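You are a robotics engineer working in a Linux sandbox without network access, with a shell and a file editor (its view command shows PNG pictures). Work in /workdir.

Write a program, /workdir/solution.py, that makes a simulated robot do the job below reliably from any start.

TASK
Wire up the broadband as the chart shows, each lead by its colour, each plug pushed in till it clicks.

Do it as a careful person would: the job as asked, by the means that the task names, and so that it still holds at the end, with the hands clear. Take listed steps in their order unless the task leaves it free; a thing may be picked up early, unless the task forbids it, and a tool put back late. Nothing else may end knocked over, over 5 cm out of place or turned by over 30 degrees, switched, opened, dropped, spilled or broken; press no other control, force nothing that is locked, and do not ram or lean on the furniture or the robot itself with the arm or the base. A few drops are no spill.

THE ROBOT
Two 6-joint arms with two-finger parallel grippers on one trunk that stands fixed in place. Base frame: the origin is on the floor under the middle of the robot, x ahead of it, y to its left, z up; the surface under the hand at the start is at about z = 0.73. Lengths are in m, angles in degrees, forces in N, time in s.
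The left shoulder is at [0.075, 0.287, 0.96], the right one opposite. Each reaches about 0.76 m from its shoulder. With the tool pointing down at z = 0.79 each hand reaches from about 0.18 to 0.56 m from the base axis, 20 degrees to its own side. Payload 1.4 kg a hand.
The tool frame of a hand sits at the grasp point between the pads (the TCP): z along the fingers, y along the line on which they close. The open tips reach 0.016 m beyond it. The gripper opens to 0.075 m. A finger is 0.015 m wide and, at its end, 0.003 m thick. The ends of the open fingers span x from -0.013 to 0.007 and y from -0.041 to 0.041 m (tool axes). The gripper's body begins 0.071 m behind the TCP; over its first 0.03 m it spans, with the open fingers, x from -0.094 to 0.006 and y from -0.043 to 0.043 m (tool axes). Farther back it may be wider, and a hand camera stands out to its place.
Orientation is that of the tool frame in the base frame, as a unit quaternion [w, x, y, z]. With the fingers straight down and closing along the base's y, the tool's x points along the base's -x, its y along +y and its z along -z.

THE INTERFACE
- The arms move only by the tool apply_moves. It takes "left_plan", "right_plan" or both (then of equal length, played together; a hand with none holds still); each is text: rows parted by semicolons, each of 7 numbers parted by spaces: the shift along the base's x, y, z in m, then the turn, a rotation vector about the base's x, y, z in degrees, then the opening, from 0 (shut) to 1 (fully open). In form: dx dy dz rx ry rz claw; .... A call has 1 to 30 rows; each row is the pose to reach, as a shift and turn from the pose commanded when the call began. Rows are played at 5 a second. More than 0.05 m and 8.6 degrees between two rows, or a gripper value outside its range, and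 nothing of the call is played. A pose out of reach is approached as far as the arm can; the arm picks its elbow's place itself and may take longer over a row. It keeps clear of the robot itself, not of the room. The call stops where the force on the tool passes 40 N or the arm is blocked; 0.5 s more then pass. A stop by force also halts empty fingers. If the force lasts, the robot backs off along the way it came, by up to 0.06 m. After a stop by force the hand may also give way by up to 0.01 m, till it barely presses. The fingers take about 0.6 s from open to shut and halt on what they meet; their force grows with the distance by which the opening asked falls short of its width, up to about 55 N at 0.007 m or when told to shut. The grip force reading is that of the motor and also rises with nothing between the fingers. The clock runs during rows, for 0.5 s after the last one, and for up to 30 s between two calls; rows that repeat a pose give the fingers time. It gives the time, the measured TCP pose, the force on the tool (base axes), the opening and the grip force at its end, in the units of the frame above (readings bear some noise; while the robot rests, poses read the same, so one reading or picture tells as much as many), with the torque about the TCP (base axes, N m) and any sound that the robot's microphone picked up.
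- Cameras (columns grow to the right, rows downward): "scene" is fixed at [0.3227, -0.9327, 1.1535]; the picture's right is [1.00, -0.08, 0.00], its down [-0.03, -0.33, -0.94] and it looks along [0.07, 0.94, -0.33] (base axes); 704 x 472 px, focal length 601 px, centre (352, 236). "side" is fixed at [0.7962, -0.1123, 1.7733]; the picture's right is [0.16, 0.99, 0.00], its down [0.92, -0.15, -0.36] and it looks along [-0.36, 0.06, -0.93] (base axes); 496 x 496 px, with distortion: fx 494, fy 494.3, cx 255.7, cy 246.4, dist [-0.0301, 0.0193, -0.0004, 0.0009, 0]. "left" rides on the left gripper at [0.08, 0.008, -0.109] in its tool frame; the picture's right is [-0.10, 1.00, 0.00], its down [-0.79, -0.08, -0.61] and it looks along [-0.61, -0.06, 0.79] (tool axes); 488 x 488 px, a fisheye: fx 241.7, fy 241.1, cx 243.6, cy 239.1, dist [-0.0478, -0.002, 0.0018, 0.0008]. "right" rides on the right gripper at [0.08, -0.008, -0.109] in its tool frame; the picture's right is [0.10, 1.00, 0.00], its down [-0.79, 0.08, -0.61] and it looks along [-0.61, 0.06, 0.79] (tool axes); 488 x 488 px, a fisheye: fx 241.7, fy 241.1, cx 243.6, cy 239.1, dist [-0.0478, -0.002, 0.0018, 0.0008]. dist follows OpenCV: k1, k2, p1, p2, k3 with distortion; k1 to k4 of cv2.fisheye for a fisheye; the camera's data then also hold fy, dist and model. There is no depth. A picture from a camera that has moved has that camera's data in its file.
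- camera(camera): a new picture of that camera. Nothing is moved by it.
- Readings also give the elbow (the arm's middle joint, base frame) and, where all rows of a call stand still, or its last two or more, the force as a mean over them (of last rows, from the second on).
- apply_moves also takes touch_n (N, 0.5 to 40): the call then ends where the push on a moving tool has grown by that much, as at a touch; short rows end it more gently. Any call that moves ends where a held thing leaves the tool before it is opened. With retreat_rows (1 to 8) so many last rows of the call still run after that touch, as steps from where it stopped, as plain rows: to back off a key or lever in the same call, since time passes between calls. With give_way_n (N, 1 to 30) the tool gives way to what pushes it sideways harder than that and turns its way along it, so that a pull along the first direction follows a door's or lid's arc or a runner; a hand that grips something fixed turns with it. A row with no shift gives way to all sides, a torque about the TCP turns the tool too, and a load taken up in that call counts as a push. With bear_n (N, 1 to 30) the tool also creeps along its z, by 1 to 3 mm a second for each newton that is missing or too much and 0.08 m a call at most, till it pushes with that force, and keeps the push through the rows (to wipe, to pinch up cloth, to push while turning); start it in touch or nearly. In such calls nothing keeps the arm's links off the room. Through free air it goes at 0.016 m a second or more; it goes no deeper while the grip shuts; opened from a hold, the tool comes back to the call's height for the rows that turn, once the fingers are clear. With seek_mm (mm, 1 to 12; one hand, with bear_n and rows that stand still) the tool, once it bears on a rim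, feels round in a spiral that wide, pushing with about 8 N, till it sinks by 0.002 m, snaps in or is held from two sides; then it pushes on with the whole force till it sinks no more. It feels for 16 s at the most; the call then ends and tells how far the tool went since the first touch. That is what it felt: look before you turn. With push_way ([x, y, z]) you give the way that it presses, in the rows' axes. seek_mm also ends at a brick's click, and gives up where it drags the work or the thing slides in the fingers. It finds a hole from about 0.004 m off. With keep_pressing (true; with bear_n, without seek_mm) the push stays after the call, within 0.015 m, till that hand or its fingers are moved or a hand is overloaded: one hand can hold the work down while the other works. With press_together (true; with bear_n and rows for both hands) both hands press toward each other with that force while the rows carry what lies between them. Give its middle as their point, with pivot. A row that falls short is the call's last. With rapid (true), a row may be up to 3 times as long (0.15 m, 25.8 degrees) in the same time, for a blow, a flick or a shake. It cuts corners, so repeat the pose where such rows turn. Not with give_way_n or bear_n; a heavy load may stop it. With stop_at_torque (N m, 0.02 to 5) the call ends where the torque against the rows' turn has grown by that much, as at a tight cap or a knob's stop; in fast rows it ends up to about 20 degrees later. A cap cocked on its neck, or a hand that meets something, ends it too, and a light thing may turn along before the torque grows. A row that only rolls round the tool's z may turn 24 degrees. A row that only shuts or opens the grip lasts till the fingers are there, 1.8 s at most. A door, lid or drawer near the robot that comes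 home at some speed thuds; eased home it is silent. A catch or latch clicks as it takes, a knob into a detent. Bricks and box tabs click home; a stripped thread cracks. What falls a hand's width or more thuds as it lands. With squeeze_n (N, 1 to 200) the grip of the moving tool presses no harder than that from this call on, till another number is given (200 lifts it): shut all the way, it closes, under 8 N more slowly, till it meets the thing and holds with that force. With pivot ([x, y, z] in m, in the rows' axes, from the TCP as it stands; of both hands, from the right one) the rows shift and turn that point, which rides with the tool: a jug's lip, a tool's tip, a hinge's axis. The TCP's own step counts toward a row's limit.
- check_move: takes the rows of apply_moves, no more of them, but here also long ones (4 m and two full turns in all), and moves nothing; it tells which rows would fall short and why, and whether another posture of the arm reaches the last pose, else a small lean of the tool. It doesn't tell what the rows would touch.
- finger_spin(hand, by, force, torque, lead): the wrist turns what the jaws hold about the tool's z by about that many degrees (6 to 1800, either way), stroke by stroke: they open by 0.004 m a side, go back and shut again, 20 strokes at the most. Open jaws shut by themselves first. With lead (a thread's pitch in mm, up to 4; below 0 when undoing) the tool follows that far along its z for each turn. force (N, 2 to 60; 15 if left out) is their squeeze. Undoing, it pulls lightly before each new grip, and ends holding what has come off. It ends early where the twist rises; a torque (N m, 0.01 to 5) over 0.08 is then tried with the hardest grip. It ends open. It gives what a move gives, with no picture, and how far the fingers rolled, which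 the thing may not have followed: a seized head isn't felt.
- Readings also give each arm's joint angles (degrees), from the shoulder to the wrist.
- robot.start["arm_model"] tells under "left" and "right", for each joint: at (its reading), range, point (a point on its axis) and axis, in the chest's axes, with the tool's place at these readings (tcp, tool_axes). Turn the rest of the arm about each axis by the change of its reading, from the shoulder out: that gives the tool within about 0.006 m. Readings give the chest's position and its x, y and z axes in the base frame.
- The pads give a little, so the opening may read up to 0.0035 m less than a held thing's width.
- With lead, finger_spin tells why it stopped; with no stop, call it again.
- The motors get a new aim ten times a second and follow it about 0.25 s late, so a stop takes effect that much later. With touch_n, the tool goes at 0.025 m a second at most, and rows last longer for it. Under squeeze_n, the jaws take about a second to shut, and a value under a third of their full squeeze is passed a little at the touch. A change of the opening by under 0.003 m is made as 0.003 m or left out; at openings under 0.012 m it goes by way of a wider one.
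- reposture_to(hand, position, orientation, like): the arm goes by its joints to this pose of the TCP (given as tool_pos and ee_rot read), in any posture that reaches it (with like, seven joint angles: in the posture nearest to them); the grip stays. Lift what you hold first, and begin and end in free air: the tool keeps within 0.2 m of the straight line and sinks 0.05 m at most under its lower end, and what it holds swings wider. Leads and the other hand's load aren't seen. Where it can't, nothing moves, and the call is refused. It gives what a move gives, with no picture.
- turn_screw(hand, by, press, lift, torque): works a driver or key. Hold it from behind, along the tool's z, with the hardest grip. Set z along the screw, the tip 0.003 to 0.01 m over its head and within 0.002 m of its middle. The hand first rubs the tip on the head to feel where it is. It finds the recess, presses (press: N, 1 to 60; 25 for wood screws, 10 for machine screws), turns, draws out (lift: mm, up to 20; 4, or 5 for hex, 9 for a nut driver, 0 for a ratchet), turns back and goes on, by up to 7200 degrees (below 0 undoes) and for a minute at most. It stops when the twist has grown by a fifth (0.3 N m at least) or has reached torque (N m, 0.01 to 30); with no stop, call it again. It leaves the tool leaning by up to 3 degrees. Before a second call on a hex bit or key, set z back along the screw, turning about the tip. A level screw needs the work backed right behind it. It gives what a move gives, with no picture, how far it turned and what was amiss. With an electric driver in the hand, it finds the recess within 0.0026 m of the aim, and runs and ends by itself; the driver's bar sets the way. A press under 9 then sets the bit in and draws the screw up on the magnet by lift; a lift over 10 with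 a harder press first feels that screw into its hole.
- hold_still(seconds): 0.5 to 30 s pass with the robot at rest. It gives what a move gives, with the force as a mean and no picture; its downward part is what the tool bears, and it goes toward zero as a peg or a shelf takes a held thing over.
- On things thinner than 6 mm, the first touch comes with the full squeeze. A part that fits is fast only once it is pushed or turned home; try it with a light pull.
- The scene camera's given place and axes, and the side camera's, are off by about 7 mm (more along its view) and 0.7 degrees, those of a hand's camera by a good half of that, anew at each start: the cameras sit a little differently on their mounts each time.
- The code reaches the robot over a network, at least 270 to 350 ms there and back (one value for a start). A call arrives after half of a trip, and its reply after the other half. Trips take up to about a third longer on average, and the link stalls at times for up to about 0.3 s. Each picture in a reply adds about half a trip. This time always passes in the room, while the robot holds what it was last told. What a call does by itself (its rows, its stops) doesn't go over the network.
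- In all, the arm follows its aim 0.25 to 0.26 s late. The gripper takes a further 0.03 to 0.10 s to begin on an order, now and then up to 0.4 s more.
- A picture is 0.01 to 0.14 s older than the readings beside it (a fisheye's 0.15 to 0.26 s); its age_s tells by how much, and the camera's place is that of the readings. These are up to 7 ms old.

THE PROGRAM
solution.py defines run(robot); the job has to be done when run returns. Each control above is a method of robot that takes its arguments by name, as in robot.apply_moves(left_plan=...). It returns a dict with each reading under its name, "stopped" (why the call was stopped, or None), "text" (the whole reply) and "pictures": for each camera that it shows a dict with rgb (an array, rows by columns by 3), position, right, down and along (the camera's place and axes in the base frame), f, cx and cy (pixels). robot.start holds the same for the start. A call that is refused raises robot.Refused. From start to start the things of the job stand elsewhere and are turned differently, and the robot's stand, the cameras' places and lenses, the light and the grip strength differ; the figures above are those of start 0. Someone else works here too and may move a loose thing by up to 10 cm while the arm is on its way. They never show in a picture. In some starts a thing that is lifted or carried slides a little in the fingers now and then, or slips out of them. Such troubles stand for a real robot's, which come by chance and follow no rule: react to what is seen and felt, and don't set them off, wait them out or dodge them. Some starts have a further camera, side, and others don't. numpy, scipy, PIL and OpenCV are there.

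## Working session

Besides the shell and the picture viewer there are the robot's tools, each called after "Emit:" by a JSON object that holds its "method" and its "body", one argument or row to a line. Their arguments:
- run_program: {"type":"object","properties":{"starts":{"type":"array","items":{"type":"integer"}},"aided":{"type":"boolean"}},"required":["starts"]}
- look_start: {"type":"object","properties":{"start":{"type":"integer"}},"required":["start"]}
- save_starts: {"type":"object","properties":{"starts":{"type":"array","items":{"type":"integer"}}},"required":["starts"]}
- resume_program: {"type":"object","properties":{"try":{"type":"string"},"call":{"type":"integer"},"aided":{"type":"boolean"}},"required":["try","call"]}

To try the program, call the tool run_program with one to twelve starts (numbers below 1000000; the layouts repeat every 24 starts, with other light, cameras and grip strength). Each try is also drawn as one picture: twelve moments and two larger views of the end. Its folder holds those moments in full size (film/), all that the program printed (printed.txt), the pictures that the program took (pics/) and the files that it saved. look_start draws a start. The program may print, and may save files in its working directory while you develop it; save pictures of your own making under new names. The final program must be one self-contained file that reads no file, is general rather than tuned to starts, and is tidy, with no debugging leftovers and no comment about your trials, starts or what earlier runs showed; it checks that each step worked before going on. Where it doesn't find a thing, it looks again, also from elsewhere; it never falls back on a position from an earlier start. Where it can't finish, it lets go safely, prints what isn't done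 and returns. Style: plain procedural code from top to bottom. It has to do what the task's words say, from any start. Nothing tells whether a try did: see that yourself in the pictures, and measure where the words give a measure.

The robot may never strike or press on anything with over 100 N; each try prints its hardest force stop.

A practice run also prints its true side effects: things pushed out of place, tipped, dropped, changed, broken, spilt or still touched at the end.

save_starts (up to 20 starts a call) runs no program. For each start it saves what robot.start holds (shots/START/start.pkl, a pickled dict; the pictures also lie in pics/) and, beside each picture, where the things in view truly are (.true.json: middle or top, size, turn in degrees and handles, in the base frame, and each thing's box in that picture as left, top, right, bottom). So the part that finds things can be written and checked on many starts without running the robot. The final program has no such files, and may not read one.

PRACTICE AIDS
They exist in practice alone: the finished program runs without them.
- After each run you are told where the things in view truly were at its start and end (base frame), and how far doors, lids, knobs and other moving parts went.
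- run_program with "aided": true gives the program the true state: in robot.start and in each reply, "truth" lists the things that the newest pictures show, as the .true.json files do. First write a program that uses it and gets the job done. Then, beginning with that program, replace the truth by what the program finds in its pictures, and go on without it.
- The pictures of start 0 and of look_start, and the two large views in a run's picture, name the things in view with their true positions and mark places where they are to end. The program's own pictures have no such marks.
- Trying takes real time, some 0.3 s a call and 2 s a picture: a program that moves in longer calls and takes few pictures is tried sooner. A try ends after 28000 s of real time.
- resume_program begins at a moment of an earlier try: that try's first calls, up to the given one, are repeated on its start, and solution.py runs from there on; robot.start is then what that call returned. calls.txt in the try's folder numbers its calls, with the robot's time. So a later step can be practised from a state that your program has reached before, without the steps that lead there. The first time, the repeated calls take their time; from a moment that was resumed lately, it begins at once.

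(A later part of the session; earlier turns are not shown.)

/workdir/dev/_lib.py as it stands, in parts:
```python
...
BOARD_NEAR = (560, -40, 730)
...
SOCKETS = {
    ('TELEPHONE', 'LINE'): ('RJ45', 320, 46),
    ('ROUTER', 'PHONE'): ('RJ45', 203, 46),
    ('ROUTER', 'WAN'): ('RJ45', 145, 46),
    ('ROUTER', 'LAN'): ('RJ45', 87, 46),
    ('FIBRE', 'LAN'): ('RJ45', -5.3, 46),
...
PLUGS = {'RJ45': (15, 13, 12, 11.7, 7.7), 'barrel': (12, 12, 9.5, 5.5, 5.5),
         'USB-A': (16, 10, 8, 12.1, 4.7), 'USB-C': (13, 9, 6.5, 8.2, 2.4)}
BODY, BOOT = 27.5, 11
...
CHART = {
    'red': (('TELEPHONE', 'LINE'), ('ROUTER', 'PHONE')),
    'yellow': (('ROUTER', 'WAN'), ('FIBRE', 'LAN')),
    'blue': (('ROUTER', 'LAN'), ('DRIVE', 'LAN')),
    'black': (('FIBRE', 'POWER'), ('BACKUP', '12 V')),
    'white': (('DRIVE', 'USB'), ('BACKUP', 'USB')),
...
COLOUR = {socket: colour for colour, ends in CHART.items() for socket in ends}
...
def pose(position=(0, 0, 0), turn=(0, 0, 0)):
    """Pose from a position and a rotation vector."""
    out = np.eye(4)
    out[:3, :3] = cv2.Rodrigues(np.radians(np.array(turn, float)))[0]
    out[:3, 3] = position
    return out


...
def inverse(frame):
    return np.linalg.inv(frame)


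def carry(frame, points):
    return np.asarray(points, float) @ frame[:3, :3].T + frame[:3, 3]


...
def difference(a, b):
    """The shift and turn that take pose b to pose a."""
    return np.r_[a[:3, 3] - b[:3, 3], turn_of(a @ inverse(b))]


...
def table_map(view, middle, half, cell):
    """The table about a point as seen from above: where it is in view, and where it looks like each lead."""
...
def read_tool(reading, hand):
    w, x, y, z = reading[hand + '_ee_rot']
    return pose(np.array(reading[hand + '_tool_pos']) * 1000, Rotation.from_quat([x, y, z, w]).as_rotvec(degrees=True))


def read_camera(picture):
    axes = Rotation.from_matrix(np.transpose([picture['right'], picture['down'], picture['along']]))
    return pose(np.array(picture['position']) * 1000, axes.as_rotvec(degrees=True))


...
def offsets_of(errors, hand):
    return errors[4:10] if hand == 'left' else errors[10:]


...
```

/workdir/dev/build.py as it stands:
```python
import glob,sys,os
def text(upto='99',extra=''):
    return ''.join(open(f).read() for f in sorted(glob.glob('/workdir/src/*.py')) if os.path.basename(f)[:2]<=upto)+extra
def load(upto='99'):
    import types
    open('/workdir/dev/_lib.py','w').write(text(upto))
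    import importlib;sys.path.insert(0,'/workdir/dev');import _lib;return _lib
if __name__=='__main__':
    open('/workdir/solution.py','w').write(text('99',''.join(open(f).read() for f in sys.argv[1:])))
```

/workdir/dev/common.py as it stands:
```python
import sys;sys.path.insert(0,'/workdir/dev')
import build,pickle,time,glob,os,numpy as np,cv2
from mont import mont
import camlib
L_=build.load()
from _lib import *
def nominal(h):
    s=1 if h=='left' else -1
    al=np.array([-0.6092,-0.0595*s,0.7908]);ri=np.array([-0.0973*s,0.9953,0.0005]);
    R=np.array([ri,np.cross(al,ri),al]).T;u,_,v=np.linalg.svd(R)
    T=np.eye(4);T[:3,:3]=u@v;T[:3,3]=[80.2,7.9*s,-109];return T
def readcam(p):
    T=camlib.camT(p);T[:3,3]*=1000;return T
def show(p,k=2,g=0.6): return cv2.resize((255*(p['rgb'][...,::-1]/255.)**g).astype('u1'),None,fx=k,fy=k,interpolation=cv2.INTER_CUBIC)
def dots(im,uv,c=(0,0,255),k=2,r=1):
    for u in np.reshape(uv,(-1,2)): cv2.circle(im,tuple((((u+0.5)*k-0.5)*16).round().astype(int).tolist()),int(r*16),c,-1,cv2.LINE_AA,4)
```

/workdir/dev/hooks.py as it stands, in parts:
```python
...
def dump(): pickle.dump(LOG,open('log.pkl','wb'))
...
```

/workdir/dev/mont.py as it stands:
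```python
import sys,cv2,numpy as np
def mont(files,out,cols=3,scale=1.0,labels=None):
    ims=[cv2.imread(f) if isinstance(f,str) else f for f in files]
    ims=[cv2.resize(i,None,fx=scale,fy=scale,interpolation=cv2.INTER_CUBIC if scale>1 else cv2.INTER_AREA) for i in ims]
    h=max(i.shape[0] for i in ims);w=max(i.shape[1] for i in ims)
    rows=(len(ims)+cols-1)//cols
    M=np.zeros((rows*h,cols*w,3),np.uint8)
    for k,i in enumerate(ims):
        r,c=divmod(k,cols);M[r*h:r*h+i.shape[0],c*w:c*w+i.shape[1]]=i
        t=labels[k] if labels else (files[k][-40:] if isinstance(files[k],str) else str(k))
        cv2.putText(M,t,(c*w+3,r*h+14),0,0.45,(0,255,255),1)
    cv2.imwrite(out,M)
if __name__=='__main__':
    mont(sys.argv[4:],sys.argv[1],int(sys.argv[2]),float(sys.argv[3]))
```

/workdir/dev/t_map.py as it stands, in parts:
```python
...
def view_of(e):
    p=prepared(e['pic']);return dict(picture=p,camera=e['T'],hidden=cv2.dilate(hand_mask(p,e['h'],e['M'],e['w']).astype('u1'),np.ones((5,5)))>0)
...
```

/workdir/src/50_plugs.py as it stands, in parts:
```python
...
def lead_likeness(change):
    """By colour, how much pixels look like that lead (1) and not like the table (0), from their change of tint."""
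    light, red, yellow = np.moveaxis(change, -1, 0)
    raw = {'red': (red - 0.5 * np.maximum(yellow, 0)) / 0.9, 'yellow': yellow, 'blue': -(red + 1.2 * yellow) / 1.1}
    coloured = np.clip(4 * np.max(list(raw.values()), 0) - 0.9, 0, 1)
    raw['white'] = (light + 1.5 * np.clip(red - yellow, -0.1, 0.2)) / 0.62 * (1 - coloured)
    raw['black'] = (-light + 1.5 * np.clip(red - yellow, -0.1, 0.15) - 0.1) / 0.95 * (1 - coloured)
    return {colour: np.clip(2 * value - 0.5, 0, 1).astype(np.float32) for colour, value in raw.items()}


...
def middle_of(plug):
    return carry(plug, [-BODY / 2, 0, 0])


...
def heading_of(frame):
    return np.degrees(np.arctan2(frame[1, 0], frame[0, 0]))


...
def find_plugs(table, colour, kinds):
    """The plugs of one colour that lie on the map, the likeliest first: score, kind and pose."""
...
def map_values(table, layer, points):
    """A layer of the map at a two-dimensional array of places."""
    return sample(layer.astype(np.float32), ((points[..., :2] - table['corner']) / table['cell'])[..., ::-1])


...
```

```bash
cd /workdir/dev && cat > t_still.py <<'E'
from common import *
for run in sys.argv[1:]:
    L=pickle.load(open('/workdir/runs/%s/log.pkl'%run,'rb'));M={};D=[]
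    for i,e in enumerate(L):
        m=inverse(read_tool(e['r'],e['h']))@read_camera(e['pic']);M.setdefault(e['h'],[]).append((i,m,e))
    for h in M:
        ref=M[h][1][1]
        for i,m,e in M[h]:
            d=difference(m,ref);D.append(np.linalg.norm(d[:3]))
            if np.linalg.norm(d[:3])>0.7 or i in(19,90): print(run[4:],i,e['tag'],h,d.round(1),np.round(e['r'][h+'_joint angles']))
    print(np.percentile(D,[50,90,99]))
E
python t_still.py 017_start10 017_start13 017_start14 017_start2; grep -n "camera" /workdir/runs/017_start10/calls.txt | head -3; python - <<'E'
import pickle
L=pickle.load(open('/workdir/runs/017_start10/log.pkl','rb'))
print(L[19]['r']['text']); print(L[19]['pic'].keys())
E
```

```text
start10 19 inspect right [-0.2  0.4  0.2 -0.4 -0.7 -0.1] [23. 66.  0. 36. 83. 92. 21.]
start10 20 set_astride right [-1.9  2.5 -0.2 -0.1 -0.4  0.6] [ 37.  16.   0. 130.   6. 112.  27.]
start10 22 push_home right [-0.6  0.6 -1.3 -0.   0.2 -0. ] [ 23.  42.   0.  99.   8. 105.  17.]
start10 72 set_astride right [-0.7  0.3  0.1  0.1  0.1 -0. ] [ 26.  34.   0.  98.  33.  60. -60.]
start10 73 inspect right [ 0.2 -0.6 -0.5 -0.   0.  -0.1] [24. 44.  0. 75. 64. 91. 23.]
start10 74 inspect right [ 0.1  0.9  0.1  0.   0.1 -0.1] [11. 44.  0. 76. 64. 92. 10.]
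start10 85 inspect right [-0.6 -0.1  0.3 -0.1  0.  -0. ] [37. 53.  0. 57. 63. 98. 35.]
start10 89 push_home right [-0.2  0.3 -0.7 -0.1  0.2 -0. ] [  4.  37.   0. 108.   3.  94.   1.]
start10 90 push_home right [ 0.3 -0.1 -0.5  0.   0.1 -0.1] [  4.  38.   0. 106.   4.  94.   2.]
start10 104 inspect right [ 0.  -0.9  1.2  0.1  0.3 -0. ] [34. 65.  0. 36. 82. 92. 33.]
start10 108 set_astride right [-0.7 -0.2  0.1 -0.  -0.  -0.1] [  15.   32.    0.  101.   61.   57. -107.]
start10 110 set_astride right [-0.8  0.4  0.3  0.1  0.  -0. ] [  14.   31.    0.  102.   60.   57. -108.]
start10 112 set_astride right [-0.5  0.6  0.1  0.1  0.  -0. ] [  15.   31.    0.  101.   61.   57. -109.]
start10 116 set_astride right [-0.6  0.6  0.3 -0.  -0.2 -0. ] [  16.   30.    0.  102.   60.   60. -108.]
start10 118 set_astride right [-0.8 -0.2  0.1 -0.   0.  -0.1] [  16.   30.    0.  103.   60.   60. -108.]
start10 120 set_astride right [-0.9  0.2  0.2  0.1  0.1 -0.1] [  16.   31.    0.  102.   60.   60. -108.]
start10 13 set_astride left [ 0.9 -0.3 -0.6  0.2 -0.   0.2] [ 39.  46.   0.  78.  37. 125.  56.]
start10 14 push_home left [ 1.9  0.8 -0.6 -0.2  0.6  0.1] [26. 76.  0. 16. 70. 99. 25.]
start10 15 push_home left [ 0.4 -0.8 -0.6  0.2 -0.1  0.1] [ 26.  65.   0.  55.  25. 107.  21.]
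start10 16 push_home left [ 0.6 -0.2 -0.5  0.  -0.   0. ] [ 26.  65.   0.  53.  26. 107.  20.]
start10 30 set_astride left [ 0.2 -0.7  0.1  0.  -0.1 -0.1] [ 31.  46.   0.  77.  63. 127.  99.]
start10 37 set_astride left [ 0.4 -0.6 -0.1 -0.1  0.  -0. ] [ -7.  18.   0. 126.   5.  77. -21.]
start10 38 push_home left [-0.1 -0.4 -0.6 -0.   0.  -0. ] [19. 46.  0. 83. 36. 96. 17.]
start10 40 push_home left [ 0.2 -0.5 -0.5 -0.   0.   0. ] [ 20.  39.   0. 103.   4. 103.  16.]
start10 41 push_home left [ 0.3 -0.8 -0.  -0.   0.  -0. ] [ 20.  40.   0. 103.   4. 103.  16.]
start10 42 wire left [ 0.6 -0.7 -0.3 -0.   0.   0. ] [ 20.  35.   0. 100.  10. 103.  16.]
start10 76 inspect left [ 0.6  1.   0.9 -0.3  0.3  0.1] [ 52.  73.   0.  16.  79. 106.  49.]
start10 82 wire left [ 0.7 -0.3 -0.4 -0.   0.1  0. ] [ 32.  64.   0.  52.  22. 114.  22.]
start10 94 set_astride left [ 0.5 -1.   0.1 -0.   0.   0.1] [19. 38.  0. 88. 41. 95. 15.]
start10 98 set_astride left [ 0.8 -0.4 -0.1  0.1 -0.   0. ] [ 23.  25.   0. 117.   1.  96.   7.]
[0.4928 0.9075 2.0053]
start13 11 survey right [ 0.4 -0.6  0.3 -0.  -0.1  0.2] [-19.  10.   0. 108.  44.  84. -16.]
start13 19 inspect right [ 0.2  0.3  0.4 -0.   0.  -0.2] [-3. 56.  0. 51. 64. 89. -2.]
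start13 26 inspect right [ 0.4 -0.1  0.6 -0.  -0.1  0.1] [-15.  54.   0.  57.  62.  88. -14.]
start13 27 set_astride right [ 0.8 -0.7  0.2 -0.  -0.  -0. ] [-25.  28.   0. 108.  20.  63. -43.]
start13 33 inspect right [ 0.5 -0.6  0.9 -0.1 -0.1  0.1] [-15.  61.   0.  43.  65.  87. -13.]
start13 48 set_astride right [0.7 0.4 0.2 0.  0.1 0. ] [ 45.  52.   0.  68.  30. 109.  31.]
start13 52 push_home right [-0.2 -0.7  0.4 -0.  -0.1  0.2] [ 10.  37.   0. 109.  -0.  95.   9.]
start13 61 wire right [ 0.5  0.   0.6 -0.1 -0.1  0. ] [ 37.  52.   0.  68.  30. 111.  32.]
start13 62 inspect left [-0.4 -0.1 -0.9  0.1  0.  -0.2] [18. 46.  0. 73. 67. 94. 17.]
start13 63 set_astride left [-0.3  0.8 -0.2 -0.   0.1 -0.3] [ 24.  18.   0. 120.  34.  98.  20.]
start13 64 inspect left [-0.4  0.5 -0.3  0.1  0.  -0.1] [21. 48.  0. 69. 68. 94. 21.]
start13 67 set_astride left [ 1.   0.6  0.2 -0.1  0.1 -0.1] [ 30.  22.   0. 116.  35.  97.  14.]
start13 68 inspect left [-0.5  0.3 -0.4  0.1  0.  -0.1] [26. 51.  0. 62. 72. 94. 26.]
start13 73 push_home left [ 0.1  0.3 -0.8  0.  -0.  -0.1] [ 24.  46.   0.  93.  13. 107.  20.]
start13 76 set_astride left [ 0.2 -0.3 -2.4  0.5  0.1 -0.2] [ 36.  70.   0.  28.  88. 107.  96.]
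start13 77 inspect left [-0.2  0.3 -0.7  0.1 -0.  -0.1] [ 36.  47.   0.  70.  51. 105.  35.]
start13 78 set_astride left [ 1.1  1.9  0.8 -0.3 -0.   0.3] [ 42.  69.   0.  34.  88. 130. 100.]
start13 79 push_home left [ 0.   1.2  0.3 -0.   0.2 -0.2] [ 29.  60.   0.  57.  54. 101.  28.]
start13 80 push_home left [-0.6  0.6 -0.3  0.3 -0.1  0. ] [ 31.  49.   0.  84.  19. 111.  26.]
start13 85 set_astride left [ 0.3  0.6 -0.4  0.1 -0.  -0. ] [ 11.  21.   0. 116.  43. 106.  62.]
start13 86 inspect left [ 1.  -0.2  1.   0.1  0.4  0.1] [ 6. 56.  0. 53. 76. 94.  6.]
start13 89 set_astride left [ 0.5  0.4 -0.3  0.  -0.1 -0.1] [ 12.  28.   0. 107.  43. 104.  49.]
start13 90 inspect left [-1.2 -0.2  0.8  0.1 -0.5 -0.1] [11. 63.  0. 43. 82. 94. 11.]
start13 91 set_astride left [ 0.2  0.4 -0.7  0.1  0.  -0. ] [ 22.  16.   0. 127.  18. 122.  46.]
start13 95 set_astride left [ 0.2  0.2 -0.8  0.1 -0.  -0.2] [ 25.  19.   0. 121.  41. 130.  84.]
start13 97 push_home left [ 0.1  0.2 -0.7  0.  -0.1 -0.1] [ 10.  39.   0. 105.   5.  99.   8.]
[0.5425 0.8673 2.3309]
start14 19 inspect right [-0.2  0.8 -0.4  0.2  0.1  0. ] [-4. 58.  0. 49. 65. 89. -5.]
start14 20 survey right [-0.5  0.4 -0.2 -0.1 -0.2  0.2] [31. 33.  0. 78. 53. 99. 27.]
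start14 60 push_home right [ 0.4  0.6  0.1  0.1 -0.   0.2] [16. 45.  0. 85. 35. 94. 14.]
start14 64 wire right [0.3 0.2 0.8 0.1 0.  0.1] [ 17.  33.   0. 102.  10. 100.  12.]
start14 68 push_home right [ 0.7  0.8 -0.1  0.1  0.1  0. ] [ 42.  63.   0.  56.  32. 113.  35.]
start14 79 inspect right [ 0.3  0.6  1.9 -0.1 -0.2  0. ] [24. 60.  0. 43. 69. 92. 23.]
start14 89 inspect right [ 0.7  0.3  0.3 -0.   0.2  0.1] [-5. 66.  0. 32. 73. 89. -6.]
start14 90 set_astride right [ 0.2  0.5 -0.1  0.   0.   0.1] [-0. 40.  0. 85. 45. 98. 35.]
start14 94 set_astride right [0.4 0.7 0.2 0.1 0.1 0. ] [-0. 40.  0. 84. 45. 98. 36.]
start14 95 inspect right [-0.5  0.6 -0.   0.1  0.   0. ] [-5. 65.  0. 34. 73. 89. -6.]
start14 24 inspect left [ 0.1 -0.8 -0.3 -0.  -0.1  0.1] [-2. 52.  0. 61. 58. 90. -2.]
start14 27 push_home left [ 0.6 -0.4  0.4 -0.1 -0.1  0.1] [ 18.  36.   0. 107.   1. 101.  15.]
start14 32 set_astride left [ 0.7 -0.4 -0.  -0.1 -0.1  0. ] [-10.  34.   0.  98.  22. 101.  20.]
start14 38 set_astride left [ 0.8  0.2  0.2 -0.  -0.   0.1] [ -7.  31.   0. 106.   9. 102.  16.]
[0.4151 0.7633 1.0742]
start2 19 inspect right [-0.2 -0.2 -0.3 -0.   0.1 -0.1] [-7. 53.  0. 58. 59. 88. -7.]
start2 20 survey right [-0.4 -0.4 -0.6 -0.   0.1 -0.1] [24. 27.  0. 86. 48. 96. 22.]
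start2 31 inspect right [-0.4  0.4 -0.8  0.  -0.1  0. ] [13. 64.  0. 38. 76. 89. 12.]
start2 43 push_home right [ 0.4 -1.2 -0.  -0.   0.   0. ] [ 10.  35.   0. 111.  -4.  94.   7.]
start2 49 push_home right [-0.7 -0.5 -0.2  0.   0.1  0.1] [ 38.  53.   0.  76.  20. 110.  31.]
start2 84 push_home right [-0.3  0.2 -0.6 -0.   0.1  0.1] [ 23.  63.   0.  57.  24. 102.  18.]
start2 86 wire right [-0.6 -0.6 -0.5 -0.1  0.  -0. ] [ 23.  61.   0.  51.  33. 102.  18.]
start2 90 inspect right [-0.1 -0.  -0.4 -0.   0.   0. ] [-8. 65.  0. 36. 70. 88. -9.]
start2 102 inspect right [ 0.8 -0.2  0.7 -0.1  0.4 -0.1] [-8. 64.  0. 36. 69. 88. -9.]
start2 104 set_astride right [ 0.9 -0.  -0.9 -0.1  0.2  0. ] [-11.  32.   0. 103.   8.  80. -14.]
start2 105 inspect right [-0.2  0.3 -0.6  0.  -0.   0.1] [ -9.  64.   0.  38.  69.  88. -10.]
start2 7 calibrate left [ 0.2 -0.9 -0.6  0.  -0.   0.2] [ 29.  16.   0. 106.  31. 104.  26.]
start2 22 survey left [ 2.2  0.3  5.1 -0.7  0.4 -0. ] [ 42.  59.   0.  29.  78. 104.  37.]
start2 55 set_astride left [-0.8 -0.1 -0.1 -0.   0.1  0. ] [ 47.  39.   0.  90.  40. 125.  66.]
start2 64 inspect left [-0.4  0.8  0.3  0.1 -0.1  0.1] [12. 51.  0. 62. 68. 92. 11.]
start2 78 push_home left [ 0.2 -1.1 -0.6  0.   0.1  0.2] [ 10.  37.   0. 108.   0.  98.   6.]
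[0.4276 0.7994 1.2925]
3:3 4.7 s camera
6:6 7.8 s camera
9:9 11.0 s camera
time_s: 98.7
left_tool_pos: [0.3432, 0.4373, 0.9532]
left_ee_rot: [0.128, -0.002, 0.992, 0.01]
left_contact_force: [-1.1, -1.0, 0.3]
left_torque: [0.03, -0.02, 0.03]
left_grip_width: 0.0269
left_grip_force: 0.1
left_joint angles: [-25.3, 5.5, 0.0, 104.1, 56.6, 84.8, -24.5]
left_elbow: [0.1011, 0.319, 1.223]
right_tool_pos: [0.4727, -0.1157, 0.8381]
right_ee_rot: [-0.034, -0.015, 0.999, -0.034]
right_contact_force: [8.4, 3.3, 1.4]
right_torque: [-0.02, 0.04, 0.02]
right_grip_width: 0.0496
right_grip_force: 0.0
right_joint angles: [22.8, 66.4, 0.0, 35.5, 83.2, 92.1, 21.1]
right_elbow: [0.3008, -0.1981, 1.0658]
right joints allow a turn about the tool's z of: [90.0, -140.0]
chest position: [-0.0001, 0.0, 0.9601]
chest axes: [[1.0, 0.0001, 0.0], [-0.0001, 1.0, 0.0], [0.0, 0.0, 1.0]]
dict_keys(['position', 'right', 'down', 'along', 'f', 'cx', 'cy', 'fy', 'dist', 'model', 'age_s', 'rgb'])
```

```bash
cd /workdir/dev && cat > t_w.py <<'E'
from common import *
import re
for run in sys.argv[1:]:
    L=pickle.load(open('/workdir/runs/%s/log.pkl'%run,'rb'));T=open('/workdir/runs/%s/log.txt'%run).read()
    for i,e in enumerate(L):
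        a=np.array(e['r'][e['h']+'_joint angles'])
        if a[4]>75 and 'n' in e:
            l=re.search(r'LOOK #%d .*'%i,T).group(0)
            print(run[4:],i,e['tag'],e['h'][0],a.round(),'n',e['n'],'corr',re.search(r'corr (\[.*?\])',l).group(1),'off',offsets_of(e['state']['errors'],e['h']).round(1),'T',e['r'][e['h']+'_torque'])
print(L[0]['state']['models']['left']['range'])
E
python t_w.py 017_start10 017_start13 017_start14 017_start2
```

```text
start10 19 inspect r [23. 66.  0. 36. 83. 92. 21.] n 3 corr [ 2.37  4.03  3.57  0.43  1.25 -0.28] off [ 0.1 -0.7  0.7 -3.3 -1.9  0.9] T [-0.02, 0.04, 0.02]
start10 36 inspect l [-2. 64.  0. 39. 78. 92. -2.] n 15 corr [-0.2  -1.64  0.67 -0.23 -0.25  0.17] off [-1.3  0.3 -0.2 -0.9 -1.2  0.2] T [0.03, 0.01, 0.01]
start10 76 inspect l [ 52.  73.   0.  16.  79. 106.  49.] n 15 corr [ 2.56  2.1  -1.5   0.55 -0.74 -0.05] off [-1.6  0.4 -0.1 -0.9 -1.3  0.1] T [-0.02, 0.02, 0.01]
start10 92 inspect l [ 8. 65.  0. 36. 79. 91.  8.] n 15 corr [ 0.94 -2.3   1.76 -0.17 -0.44  0.02] off [-1.4  0.3 -0.  -1.  -1.3 -0.1] T [0.0, 0.03, 0.05]
start10 104 inspect r [34. 65.  0. 36. 82. 92. 33.] n 12 corr [ 3.28 -1.79 -0.9  -0.24 -0.8  -0.42] off [ 0.1 -0.6  1.  -4.1 -1.5  0.9] T [0.01, 0.01, 0.04]
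start13 76 set_astride l [ 36.  70.   0.  28.  88. 107.  96.] n 2 corr [ 0.  0.  0.  0. -0. -0.] off [ 0.5  0.   0.2 -5.7 -3.9 -1.6] T [0.01, 0.0, -0.04]
start13 78 set_astride l [ 42.  69.   0.  34.  88. 130. 100.] n 9 corr [-3.48  2.93 -2.53  0.46  0.09  0.02] off [ 0.5  0.3 -0.1 -5.5 -3.9 -1.7] T [0.02, 0.06, -0.07]
start13 86 inspect l [ 6. 56.  0. 53. 76. 94.  6.] n 14 corr [-0.49 -1.15 -3.14 -0.37  0.36 -0.58] off [ 0.6  0.2 -0.1 -5.6 -4.  -1.7] T [-0.01, 0.01, -0.06]
start13 88 inspect l [ 9. 59.  0. 49. 78. 94.  9.] n 14 corr [ 4.69 -3.23  2.6   0.02 -0.85 -0.05] off [ 0.6 -0.  -0.  -5.8 -4.  -1.6] T [0.05, 0.03, 0.03]
start13 90 inspect l [11. 63.  0. 43. 82. 94. 11.] n 0 corr [ 0.  0.  0. -0.  0.  0.] off [ 0.5 -0.   0.  -5.8 -4.  -1.6] T [0.0, 0.04, 0.03]
start14 12 inspect r [ 2. 64.  0. 39. 78. 90.  1.] n 13 corr [-0.03 -0.14 -1.79 -0.28  0.08  0.08] off [ 0.4  0.1  0.  -0.4  0.1  1.4] T [0.01, 0.05, 0.01]
start14 51 inspect r [13. 64.  0. 39. 77. 90. 11.] n 17 corr [ 1.48 -1.35 -0.74 -0.23 -0.25 -0.01] off [ 0.4 -0.   0.2 -0.3  0.   1.5] T [-0.03, -0.02, 0.03]
start2 22 survey l [ 42.  59.   0.  29.  78. 104.  37.] n 26 corr [-0.88  2.05 -6.31  0.88  0.55 -0.09] off [ 0.4  0.6 -0.4 -1.1 -2.2  0.6] T [0.0, 0.04, -0.03]
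start2 31 inspect r [13. 64.  0. 38. 76. 89. 12.] n 20 corr [ 0.6  -2.29 -0.07 -0.77 -0.42 -0.08] off [-1.2 -0.3  0.7  0.9  1.1  1.5] T [-0.06, -0.04, -0.05]
[[-148.  173.]
 [ -88.  118.]
 [   2.  175.]
 [ -88.   88.]
 [   2.  178.]
 [-118.  118.]]
```

```bash
cd /workdir/dev && python t_free.py "[('017_start2',[52,64]),('017_start10',[43,45,61,74,93,95]),('017_start13',[62,64,66,75,84,86,88,92]),('017_start14',[31,33,35,87,99,101,79]),('017_start13',[33])]"
```

```text
(no output)
```

View /workdir/view/a.png

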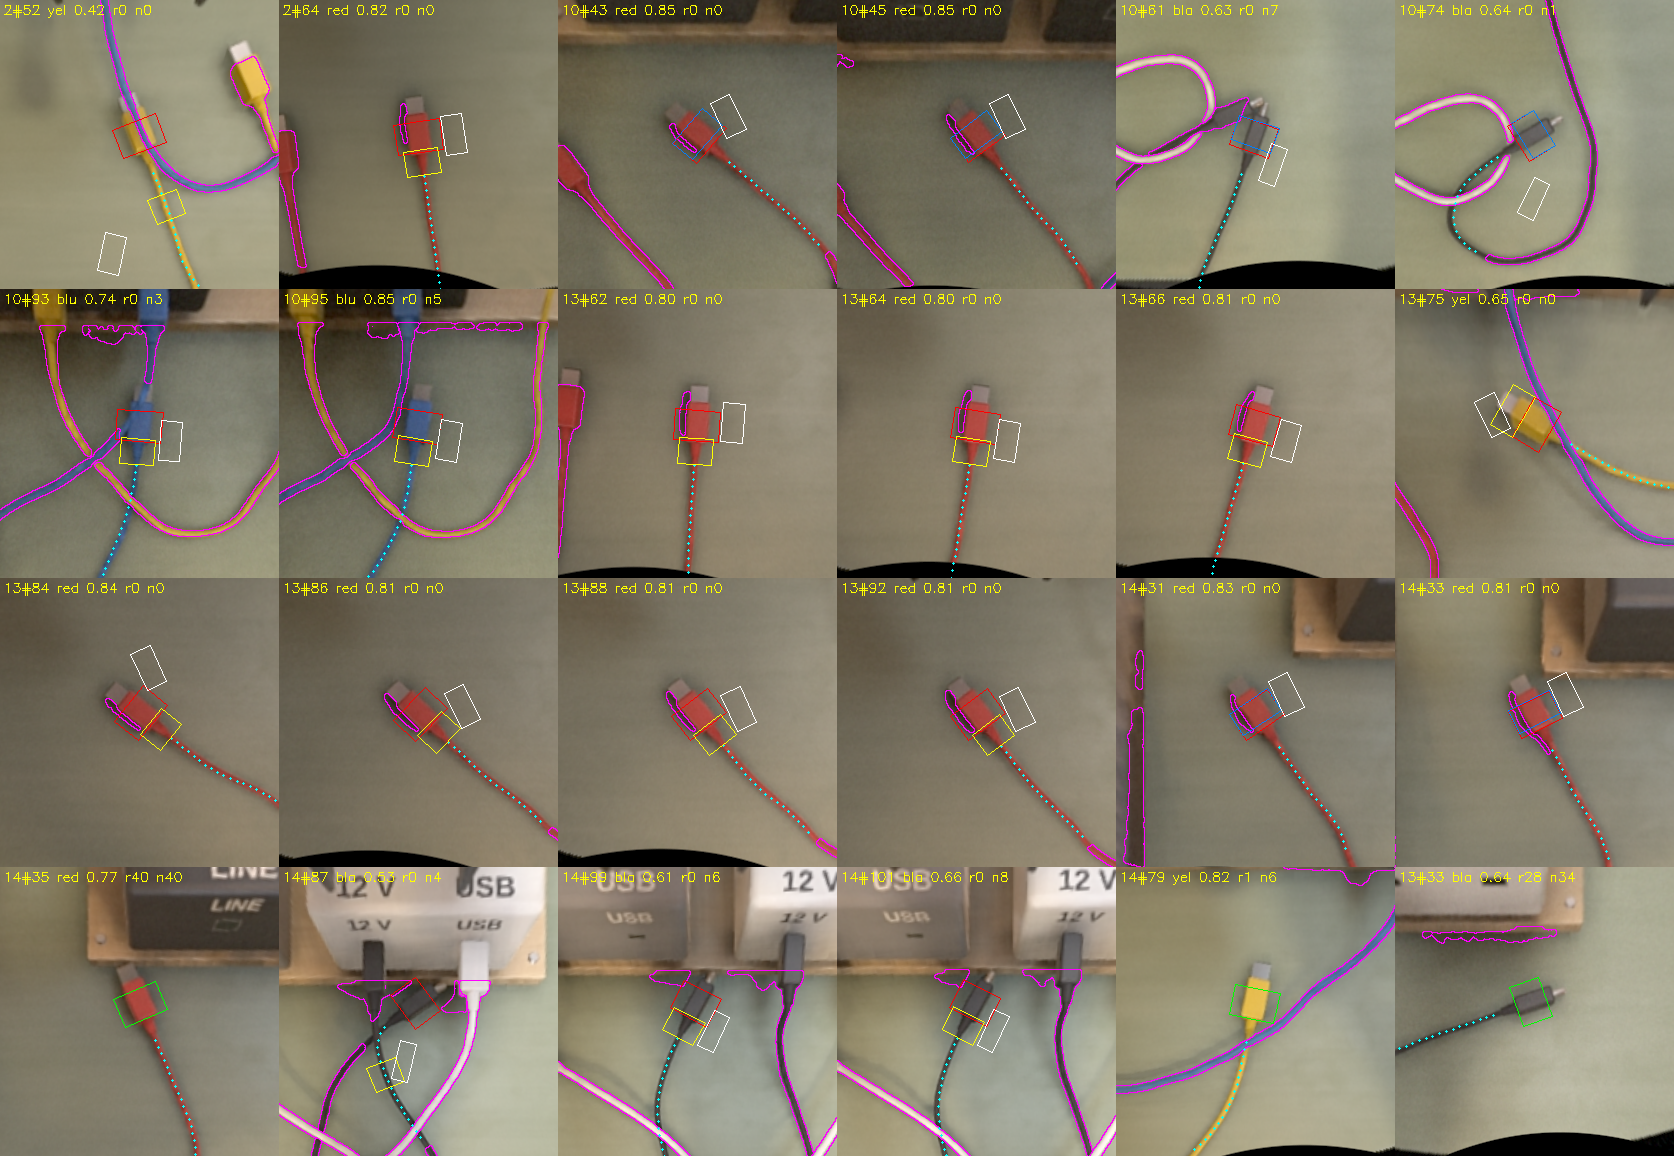

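```bash
cd /workdir/dev && cat > t_blk.py <<'E'
from t_map import *
import _lib
out={'top':[],'shadow':[],'edge':[],'cord':[]}
keep={}
def spy(change): keep['c']=change;return orig(change)
orig=_lib.lead_likeness;_lib.lead_likeness=spy
for run in sorted(glob.glob('/workdir/runs/01[57]_*')):
    L=pickle.load(open(run+'/log.pkl','rb'))
    for i,e in enumerate(L):
        if e['tag'] not in('inspect','survey','set_astride') or e.get('n',0)<4 or not e['truth']: continue
        b=np.array(BOARD_NEAR[:2])+e['state']['errors'][:2];B=pose((round((b[0]-11.3)/50)*50+11.3,round((b[1]-20)/50)*50+20,730))
        v=view_of(e);cam=e['T'][:3,3];T=table_map(v,[-130,cam[1]],[130,170],1.0);C=keep['c']
        X,Y=np.meshgrid(*(T['corner'][j]+np.arange(T['seen'].shape[j]) for j in (0,1)),indexing='ij')
        blk=[]
        for t in e['truth']:
            if not t['name'].endswith('plug'): continue
            c=carry(inverse(B),np.array(t['centre'])*1000)
            if t['name']=='black plug': blk.append(c)
            if c[2]>9: continue
            d=np.hypot(X-c[0],Y-c[1])
            if t['name']=='black plug':
                m=(d<3.5)&T['seen']
                if m.sum()>20 and e['tag']=='inspect' or m.sum()>20: out['top'].append([*np.median(C[m],0),e['tag']=='inspect',int(run.split('start')[1]),i])
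            elif t['name']!='white plug' and c[1]>0:
                m=(d<22)&T['seen']&(C[...,0]<-0.4)&(T[t['name'].split()[0]]<0.1)
                if m.sum()>20: out['shadow'].append([*np.median(C[m],0),m.sum(),int(run.split('start')[1]),i])
        m=(X>-20)&T['seen']&(C[...,0]<-0.45)&((Y>-30)|(np.abs(Y+175)<50))
        if m.sum()>40: out['edge'].append([*np.median(C[m],0),m.sum(),int(run.split('start')[1]),i])
pickle.dump(out,open('blk.pkl','wb'))
im=np.full((700,1400,3),255,'u1')
for k,col in (('top',(0,0,0)),('shadow',(0,0,255)),('edge',(255,0,0))):
    a=np.array(out[k]);print(k,len(a));print(np.percentile(a[:,:3],[2,20,50,80,98],axis=0).round(2))
    for r in a:
        cv2.circle(im,(int(650+r[0]*450),int(350-(r[1]-r[2])*700)),3,col,-1)
        cv2.circle(im,(int(1050+r[1]*900),int(350-r[2]*900)),3,col,-1)
for x in np.arange(-1.4,0.1,0.2): cv2.putText(im,'%.1f'%x,(int(650+x*450),690),0,0.4,(0,0,0))
for y in np.arange(-.4,0.5,0.1): cv2.putText(im,'%.1f'%y,(0,int(350-y*700)),0,0.4,(0,0,0))
cv2.line(im,(1050,0),(1050,700),(200,200,200));cv2.line(im,(0,350),(1400,350),(200,200,200))
cv2.imwrite('/workdir/view/a.png',im)
E
python t_blk.py
```

```text
top 123
[[-0.75  0.04 -0.2 ]
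 [-0.65  0.06 -0.17]
 [-0.53  0.08 -0.14]
 [-0.39  0.09 -0.12]
 [-0.25  0.11 -0.1 ]]
shadow 157
[[-0.65 -0.07 -0.16]
 [-0.56  0.01 -0.02]
 [-0.5   0.05  0.04]
 [-0.45  0.09  0.08]
 [-0.42  0.17  0.16]]
edge 288
[[-0.66  0.04  0.  ]
 [-0.58  0.08  0.07]
 [-0.54  0.15  0.11]
 [-0.51  0.19  0.13]
 [-0.47  0.21  0.16]]
```

View /workdir/view/a.png

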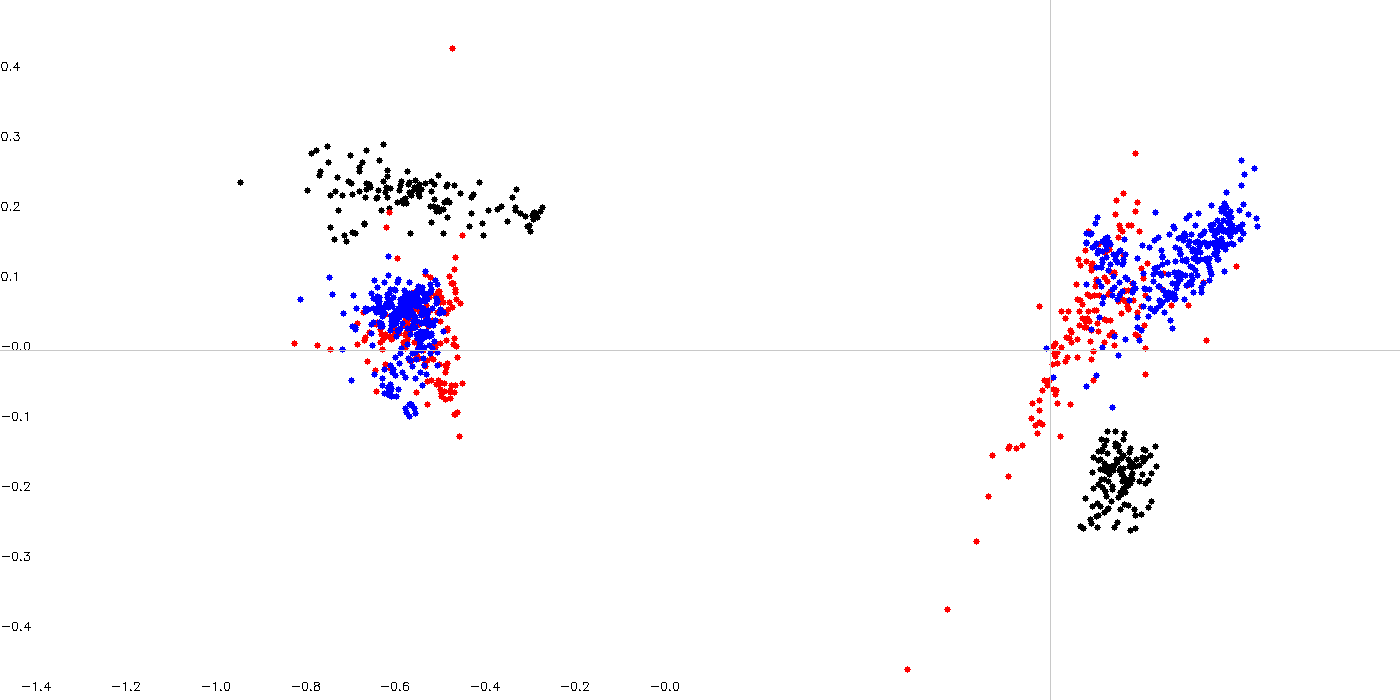

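```bash
cd /workdir && python - <<'E'
import re
p='src/50_plugs.py';s=open(p).read()
s=s.replace("""    raw['black'] = (-light + 1.5 * np.clip(red - yellow, -0.1, 0.15) - 0.1) / 0.95 * (1 - coloured)
""","""    raw['black'] = np.minimum((0.7 * red - yellow) / 0.2 + 1.5 * np.maximum(-light - 0.6, 0), -light / 0.34) * (1 - coloured)
""")
open(p,'w').write(s)
E
cd dev && cat > t_find.py <<'E'
from t_map import *
from multiprocessing import Pool
COLS=sys.argv[2].split(',') if len(sys.argv)>2 else list(CHART)
def board_of(e):
    b=np.array(BOARD_NEAR[:2])+e['state']['errors'][:2];return pose((round((b[0]-11.3)/50)*50+11.3,round((b[1]-20)/50)*50+20,730))
def one(run):
    cv2.setNumThreads(1)
    L=pickle.load(open(run+'/log.pkl','rb'));R=[];last=None
    for i,e in enumerate(L):
        if e['tag'] not in('inspect','survey') or e.get('n',0)<4 or not e['truth']: continue
        if last is not None and np.linalg.norm(e['T'][:3,3]-last)<6: continue
        B=board_of(e);v=view_of(e);cam=last=e['T'][:3,3]
        T=table_map(v,[-160,cam[1]],[170,200],1.0) if e['tag']=='survey' else table_map(v,[cam[0]+10,cam[1]],[150,150],0.7)
        for c in COLS:
            if e['tag']=='inspect' and c!=COLOUR[e['socket']] and c not in('black','white'): continue
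            kinds=list(dict.fromkeys(SOCKETS[s][0] for s in CHART[c]));F=find_plugs(T,c,kinds);used=set()
            for t in e['truth']:
                if t['name']!=c+' plug': continue
                m=carry(inverse(B),np.array(t['centre'])*1000)
                at=m if m[2]<12 else cam+(m-cam)*(7-cam[2])/(m[2]-cam[2])
                d=[np.linalg.norm(middle_of(f[2])[:2]-at[:2]) for f in F];j=int(np.argmin(d)) if d and min(d)<(9 if m[2]<12 else 22) else None
                if j is not None: used.add(j)
                if m[2]>12:
                    if j is not None: R.append(('high',run[14:],i,e['tag'],c,F[j][0],m.round()))
                    continue
                g=m[:2]+np.array([[0,0],[22,0],[-22,0],[0,22],[0,-22]])*[1,1]
                g[:,0]=np.minimum(g[:,0],-6)
                if map_values(T,T['seen'],g[None]).min()<0.9: continue
                if j is None: R.append(('miss',run[14:],i,e['tag'],c,0,m.round()));continue
                f=F[j];a=carry(inverse(f[2]),m)-[(PLUGS[f[1]][2]-BODY-BOOT)/2,0,0]
                R.append(('hit',run[14:],i,e['tag'],c,f[0],m.round(),np.r_[a[:2],(t['yaw']+90-heading_of(f[2])+90)%180-90]))
            R+=[('false',run[14:],i,e['tag'],c,f[0],middle_of(f[2]).round()) for j,f in enumerate(F) if j not in used and f[0]>0.3]
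    return R
if __name__=='__main__':
    R=sum(Pool(2).map(one,sorted(sum([glob.glob('/workdir/runs/%s_*'%r) for r in sys.argv[1].split(',')],[]))),[])
    pickle.dump(R,open('find.pkl','wb'))
    for c in COLS:
        for tag in('survey','inspect'):
            H=[r for r in R if r[0]=='hit' and r[4]==c and r[3]==tag]
            if H: print(c,tag,len(H),'score',np.percentile([r[5] for r in H],[0,5,25,50]).round(2),'err med',np.median([r[7] for r in H],0).round(1),'p90',np.percentile(np.abs([r[7] for r in H]),90,axis=0).round(1))
    for r in R:
        if r[0]=='miss' or r[0]=='false' and r[5]>0.38 or r[0]=='hit' and r[5]<0.5: print(r[0],*r[1:5],'%.2f'%r[5],*r[6:7])
    print('high',np.sort([round(r[5],2) for r in R if r[0]=='high'])[-12:])
E
time python t_find.py 015,017
```

```text
red survey 26 score [0.79 0.79 0.8  0.83] err med [ 0.2 -0.2  0. ] p90 [0.9 0.6 1. ]
red inspect 39 score [0.78 0.79 0.84 0.85] err med [-0.1  0.   0. ] p90 [1.1 0.9 1. ]
yellow survey 42 score [0.65 0.68 0.73 0.79] err med [1.3 0.1 0. ] p90 [2.  0.7 2. ]
yellow inspect 24 score [0.42 0.47 0.78 0.85] err med [1.1 0.1 0. ] p90 [2.1 0.9 1. ]
blue survey 40 score [0.65 0.73 0.79 0.83] err med [0.6 0.2 0. ] p90 [1.3 0.7 2. ]
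blue inspect 21 score [0.72 0.74 0.83 0.85] err med [0.8 0.4 0. ] p90 [1.3 0.9 2. ]
black survey 27 score [0.62 0.63 0.68 0.74] err med [-1.2 -0.2  1. ] p90 [2.2 1.4 5. ]
black inspect 45 score [0.56 0.61 0.73 0.79] err med [-1.  -0.5  0. ] p90 [2.2 2.2 2. ]
white survey 28 score [0.89 0.9  0.92 0.93] err med [-1.8  0.   0. ] p90 [2.7 1.4 2. ]
white inspect 43 score [0.63 0.77 0.87 0.91] err med [-0.5  0.4  0. ] p90 [ 2.4  3.4 53. ]
false 015_start1 8 survey white 0.40 [-70.   2.   4.]
false 015_start1 8 survey white 0.39 [-127.   81.    4.]
false 015_start1 8 survey white 0.39 [-99. 137.   4.]
false 015_start1 9 survey white 0.42 [-111.  232.    4.]
false 015_start1 9 survey white 0.40 [-114.  272.    4.]
false 015_start1 48 inspect white 0.39 [-126.   80.    4.]
false 015_start1 53 inspect blue 0.40 [-124.  161.    6.]
false 015_start1 53 inspect black 0.39 [-129.   80.    6.]
false 015_start1 83 inspect white 0.42 [-58. -15.   4.]
false 015_start1 98 inspect white 0.41 [ -92. -207.    4.]
false 015_start2 8 survey white 0.40 [-94. -14.   4.]
false 015_start2 9 survey white 0.43 [-139.  292.    4.]
false 015_start2 9 survey white 0.38 [-58. 162.   4.]
false 015_start2 12 inspect white 0.55 [-150. -181.    4.]
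false 015_start2 28 inspect white 0.46 [-105.  -94.    4.]
false 015_start2 38 inspect white 0.43 [-95. -14.   4.]
false 015_start2 48 survey white 0.39 [-96. -13.   4.]
false 015_start2 50 survey white 0.43 [-95. -14.   4.]
false 015_start2 50 survey white 0.39 [-48.  69.   4.]
false 015_start2 51 survey white 0.42 [-57. 163.   4.]
false 015_start2 52 inspect white 0.40 [-95. -13.   4.]
false 015_start2 80 inspect white 0.39 [-135.   72.    4.]
hit 015_start2 102 inspect yellow 0.42 [-143.   62.    6.]
miss 015_start2 103 survey yellow 0.00 [-143.   62.    6.]
false 015_start2 103 survey white 0.39 [-94. -15.   4.]
false 015_start2 106 survey white 0.55 [-108. -280.    4.]
false 015_start2 117 survey white 0.39 [-140.  109.    4.]
false 015_start2 132 survey white 0.54 [-111. -276.    4.]
false 015_start2 145 survey white 0.55 [-110. -278.    4.]
false 015_start2 157 survey white 0.51 [-110. -293.    4.]
false 015_start2 158 survey white 0.54 [-109. -279.    4.]
false 015_start2 171 survey white 0.52 [-111. -277.    4.]
false 015_start4 8 survey white 0.40 [-142.   -3.    4.]
false 015_start4 8 survey white 0.40 [-54.  18.   4.]
false 015_start4 9 survey black 0.42 [-258.  521.    6.]
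false 015_start4 9 survey white 0.40 [-127.  190.    4.]
false 015_start4 10 survey white 0.39 [-47. -77.   4.]
false 015_start4 19 inspect white 0.41 [-143.   -3.    4.]
false 015_start4 46 inspect black 0.38 [ -79. -342.    6.]
false 015_start7 8 survey white 0.43 [-73.  69.   4.]
false 015_start7 8 survey white 0.41 [-90. 143.   4.]
false 015_start7 8 survey white 0.40 [-86. -27.   4.]
false 015_start7 9 survey black 0.46 [-233.  518.    6.]
false 015_start7 9 survey white 0.42 [-117.  234.    4.]
false 015_start7 74 inspect black 0.46 [-174.  518.    6.]
false 015_start7 113 inspect white 0.42 [-85. -30.   4.]
false 017_start10 8 survey white 0.43 [-89.  57.   4.]
false 017_start10 8 survey white 0.41 [-48. -31.   4.]
false 017_start10 8 survey white 0.41 [-98. 157.   4.]
false 017_start10 9 survey white 0.45 [-90. 248.   4.]
false 017_start10 9 survey white 0.44 [-97. 154.   4.]
false 017_start10 10 survey white 0.40 [-51. -30.   4.]
false 017_start10 12 inspect white 0.51 [-155. -177.    4.]
false 017_start10 36 inspect white 0.46 [-99. 154.   4.]
false 017_start10 92 inspect white 0.45 [-58.  90.   4.]
false 017_start13 8 survey white 0.40 [-88.  58.   4.]
false 017_start13 8 survey white 0.40 [-64. 160.   4.]
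false 017_start13 9 survey white 0.41 [-80. 252.   4.]
false 017_start13 10 survey white 0.39 [-56. -32.   4.]
false 017_start13 12 inspect white 0.42 [-57. -32.   4.]
false 017_start13 47 inspect white 0.41 [-90.  84.   4.]
false 017_start13 54 inspect white 0.40 [-104.  133.    4.]
false 017_start13 54 inspect white 0.40 [-89.  84.   4.]
false 017_start13 66 inspect white 0.41 [-91.  84.   4.]
false 017_start13 68 inspect white 0.41 [-90.  84.   4.]
false 017_start14 8 survey white 0.40 [-82.  33.   4.]
false 017_start14 9 survey white 0.42 [-136.  197.    4.]
false 017_start14 20 survey white 0.41 [-88. -62.   4.]
false 017_start14 22 survey white 0.40 [-87. -63.   4.]
false 017_start14 22 survey white 0.40 [-105.  107.    4.]
false 017_start14 22 survey white 0.40 [-83.  34.   4.]
false 017_start14 23 survey white 0.43 [-137.  197.    4.]
false 017_start14 23 survey white 0.40 [-105.  105.    4.]
false 017_start14 24 inspect white 0.38 [-35. 434.   4.]
false 017_start14 31 inspect black 0.52 [-134.  521.    6.]
false 017_start14 33 inspect black 0.51 [-125.  519.    6.]
false 017_start14 37 inspect black 0.53 [-127.  519.    6.]
false 017_start14 65 inspect white 0.39 [-136.  160.    4.]
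false 017_start14 72 inspect white 0.43 [-87. -63.   4.]
false 017_start14 72 inspect white 0.41 [-82.  34.   4.]
false 017_start14 86 inspect white 0.50 [ -16. -358.    4.]
false 017_start2 8 survey white 0.40 [-94. -14.   4.]
false 017_start2 8 survey white 0.38 [-134.   76.    4.]
false 017_start2 9 survey white 0.41 [-139.  291.    4.]
false 017_start2 9 survey white 0.39 [-57. 163.   4.]
false 017_start2 20 survey white 0.40 [-95. -13.   4.]
false 017_start2 22 survey white 0.42 [-94. -14.   4.]
false 017_start2 22 survey white 0.42 [-48.  69.   4.]
false 017_start2 23 survey white 0.42 [-57. 164.   4.]
false 017_start2 31 inspect white 0.52 [ -17. -224.    4.]
false 017_start2 38 inspect white 0.43 [-95. -14.   4.]
false 017_start2 45 inspect white 0.42 [-135.   71.    4.]
hit 017_start2 52 inspect yellow 0.43 [-142.   60.    6.]
false 017_start2 52 inspect white 0.42 [-94. -15.   4.]
false 017_start2 54 inspect white 0.43 [-95. -15.   4.]
false 017_start2 73 inspect black 0.54 [-224.  519.    6.]
false 017_start2 87 inspect black 0.41 [ -16. -295.    6.]
false 017_start2 87 inspect white 0.49 [ -17. -363.    4.]
false 017_start2 88 inspect black 0.42 [ -19. -293.    6.]
false 017_start2 101 inspect white 0.53 [ -17. -363.    4.]
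high [0.51 0.52 0.52 0.52 0.54 0.54 0.56 0.57 0.59 0.6  0.61 0.63]
real	1m15.126s
user	2m27.274s
sys	0m0.574s
```

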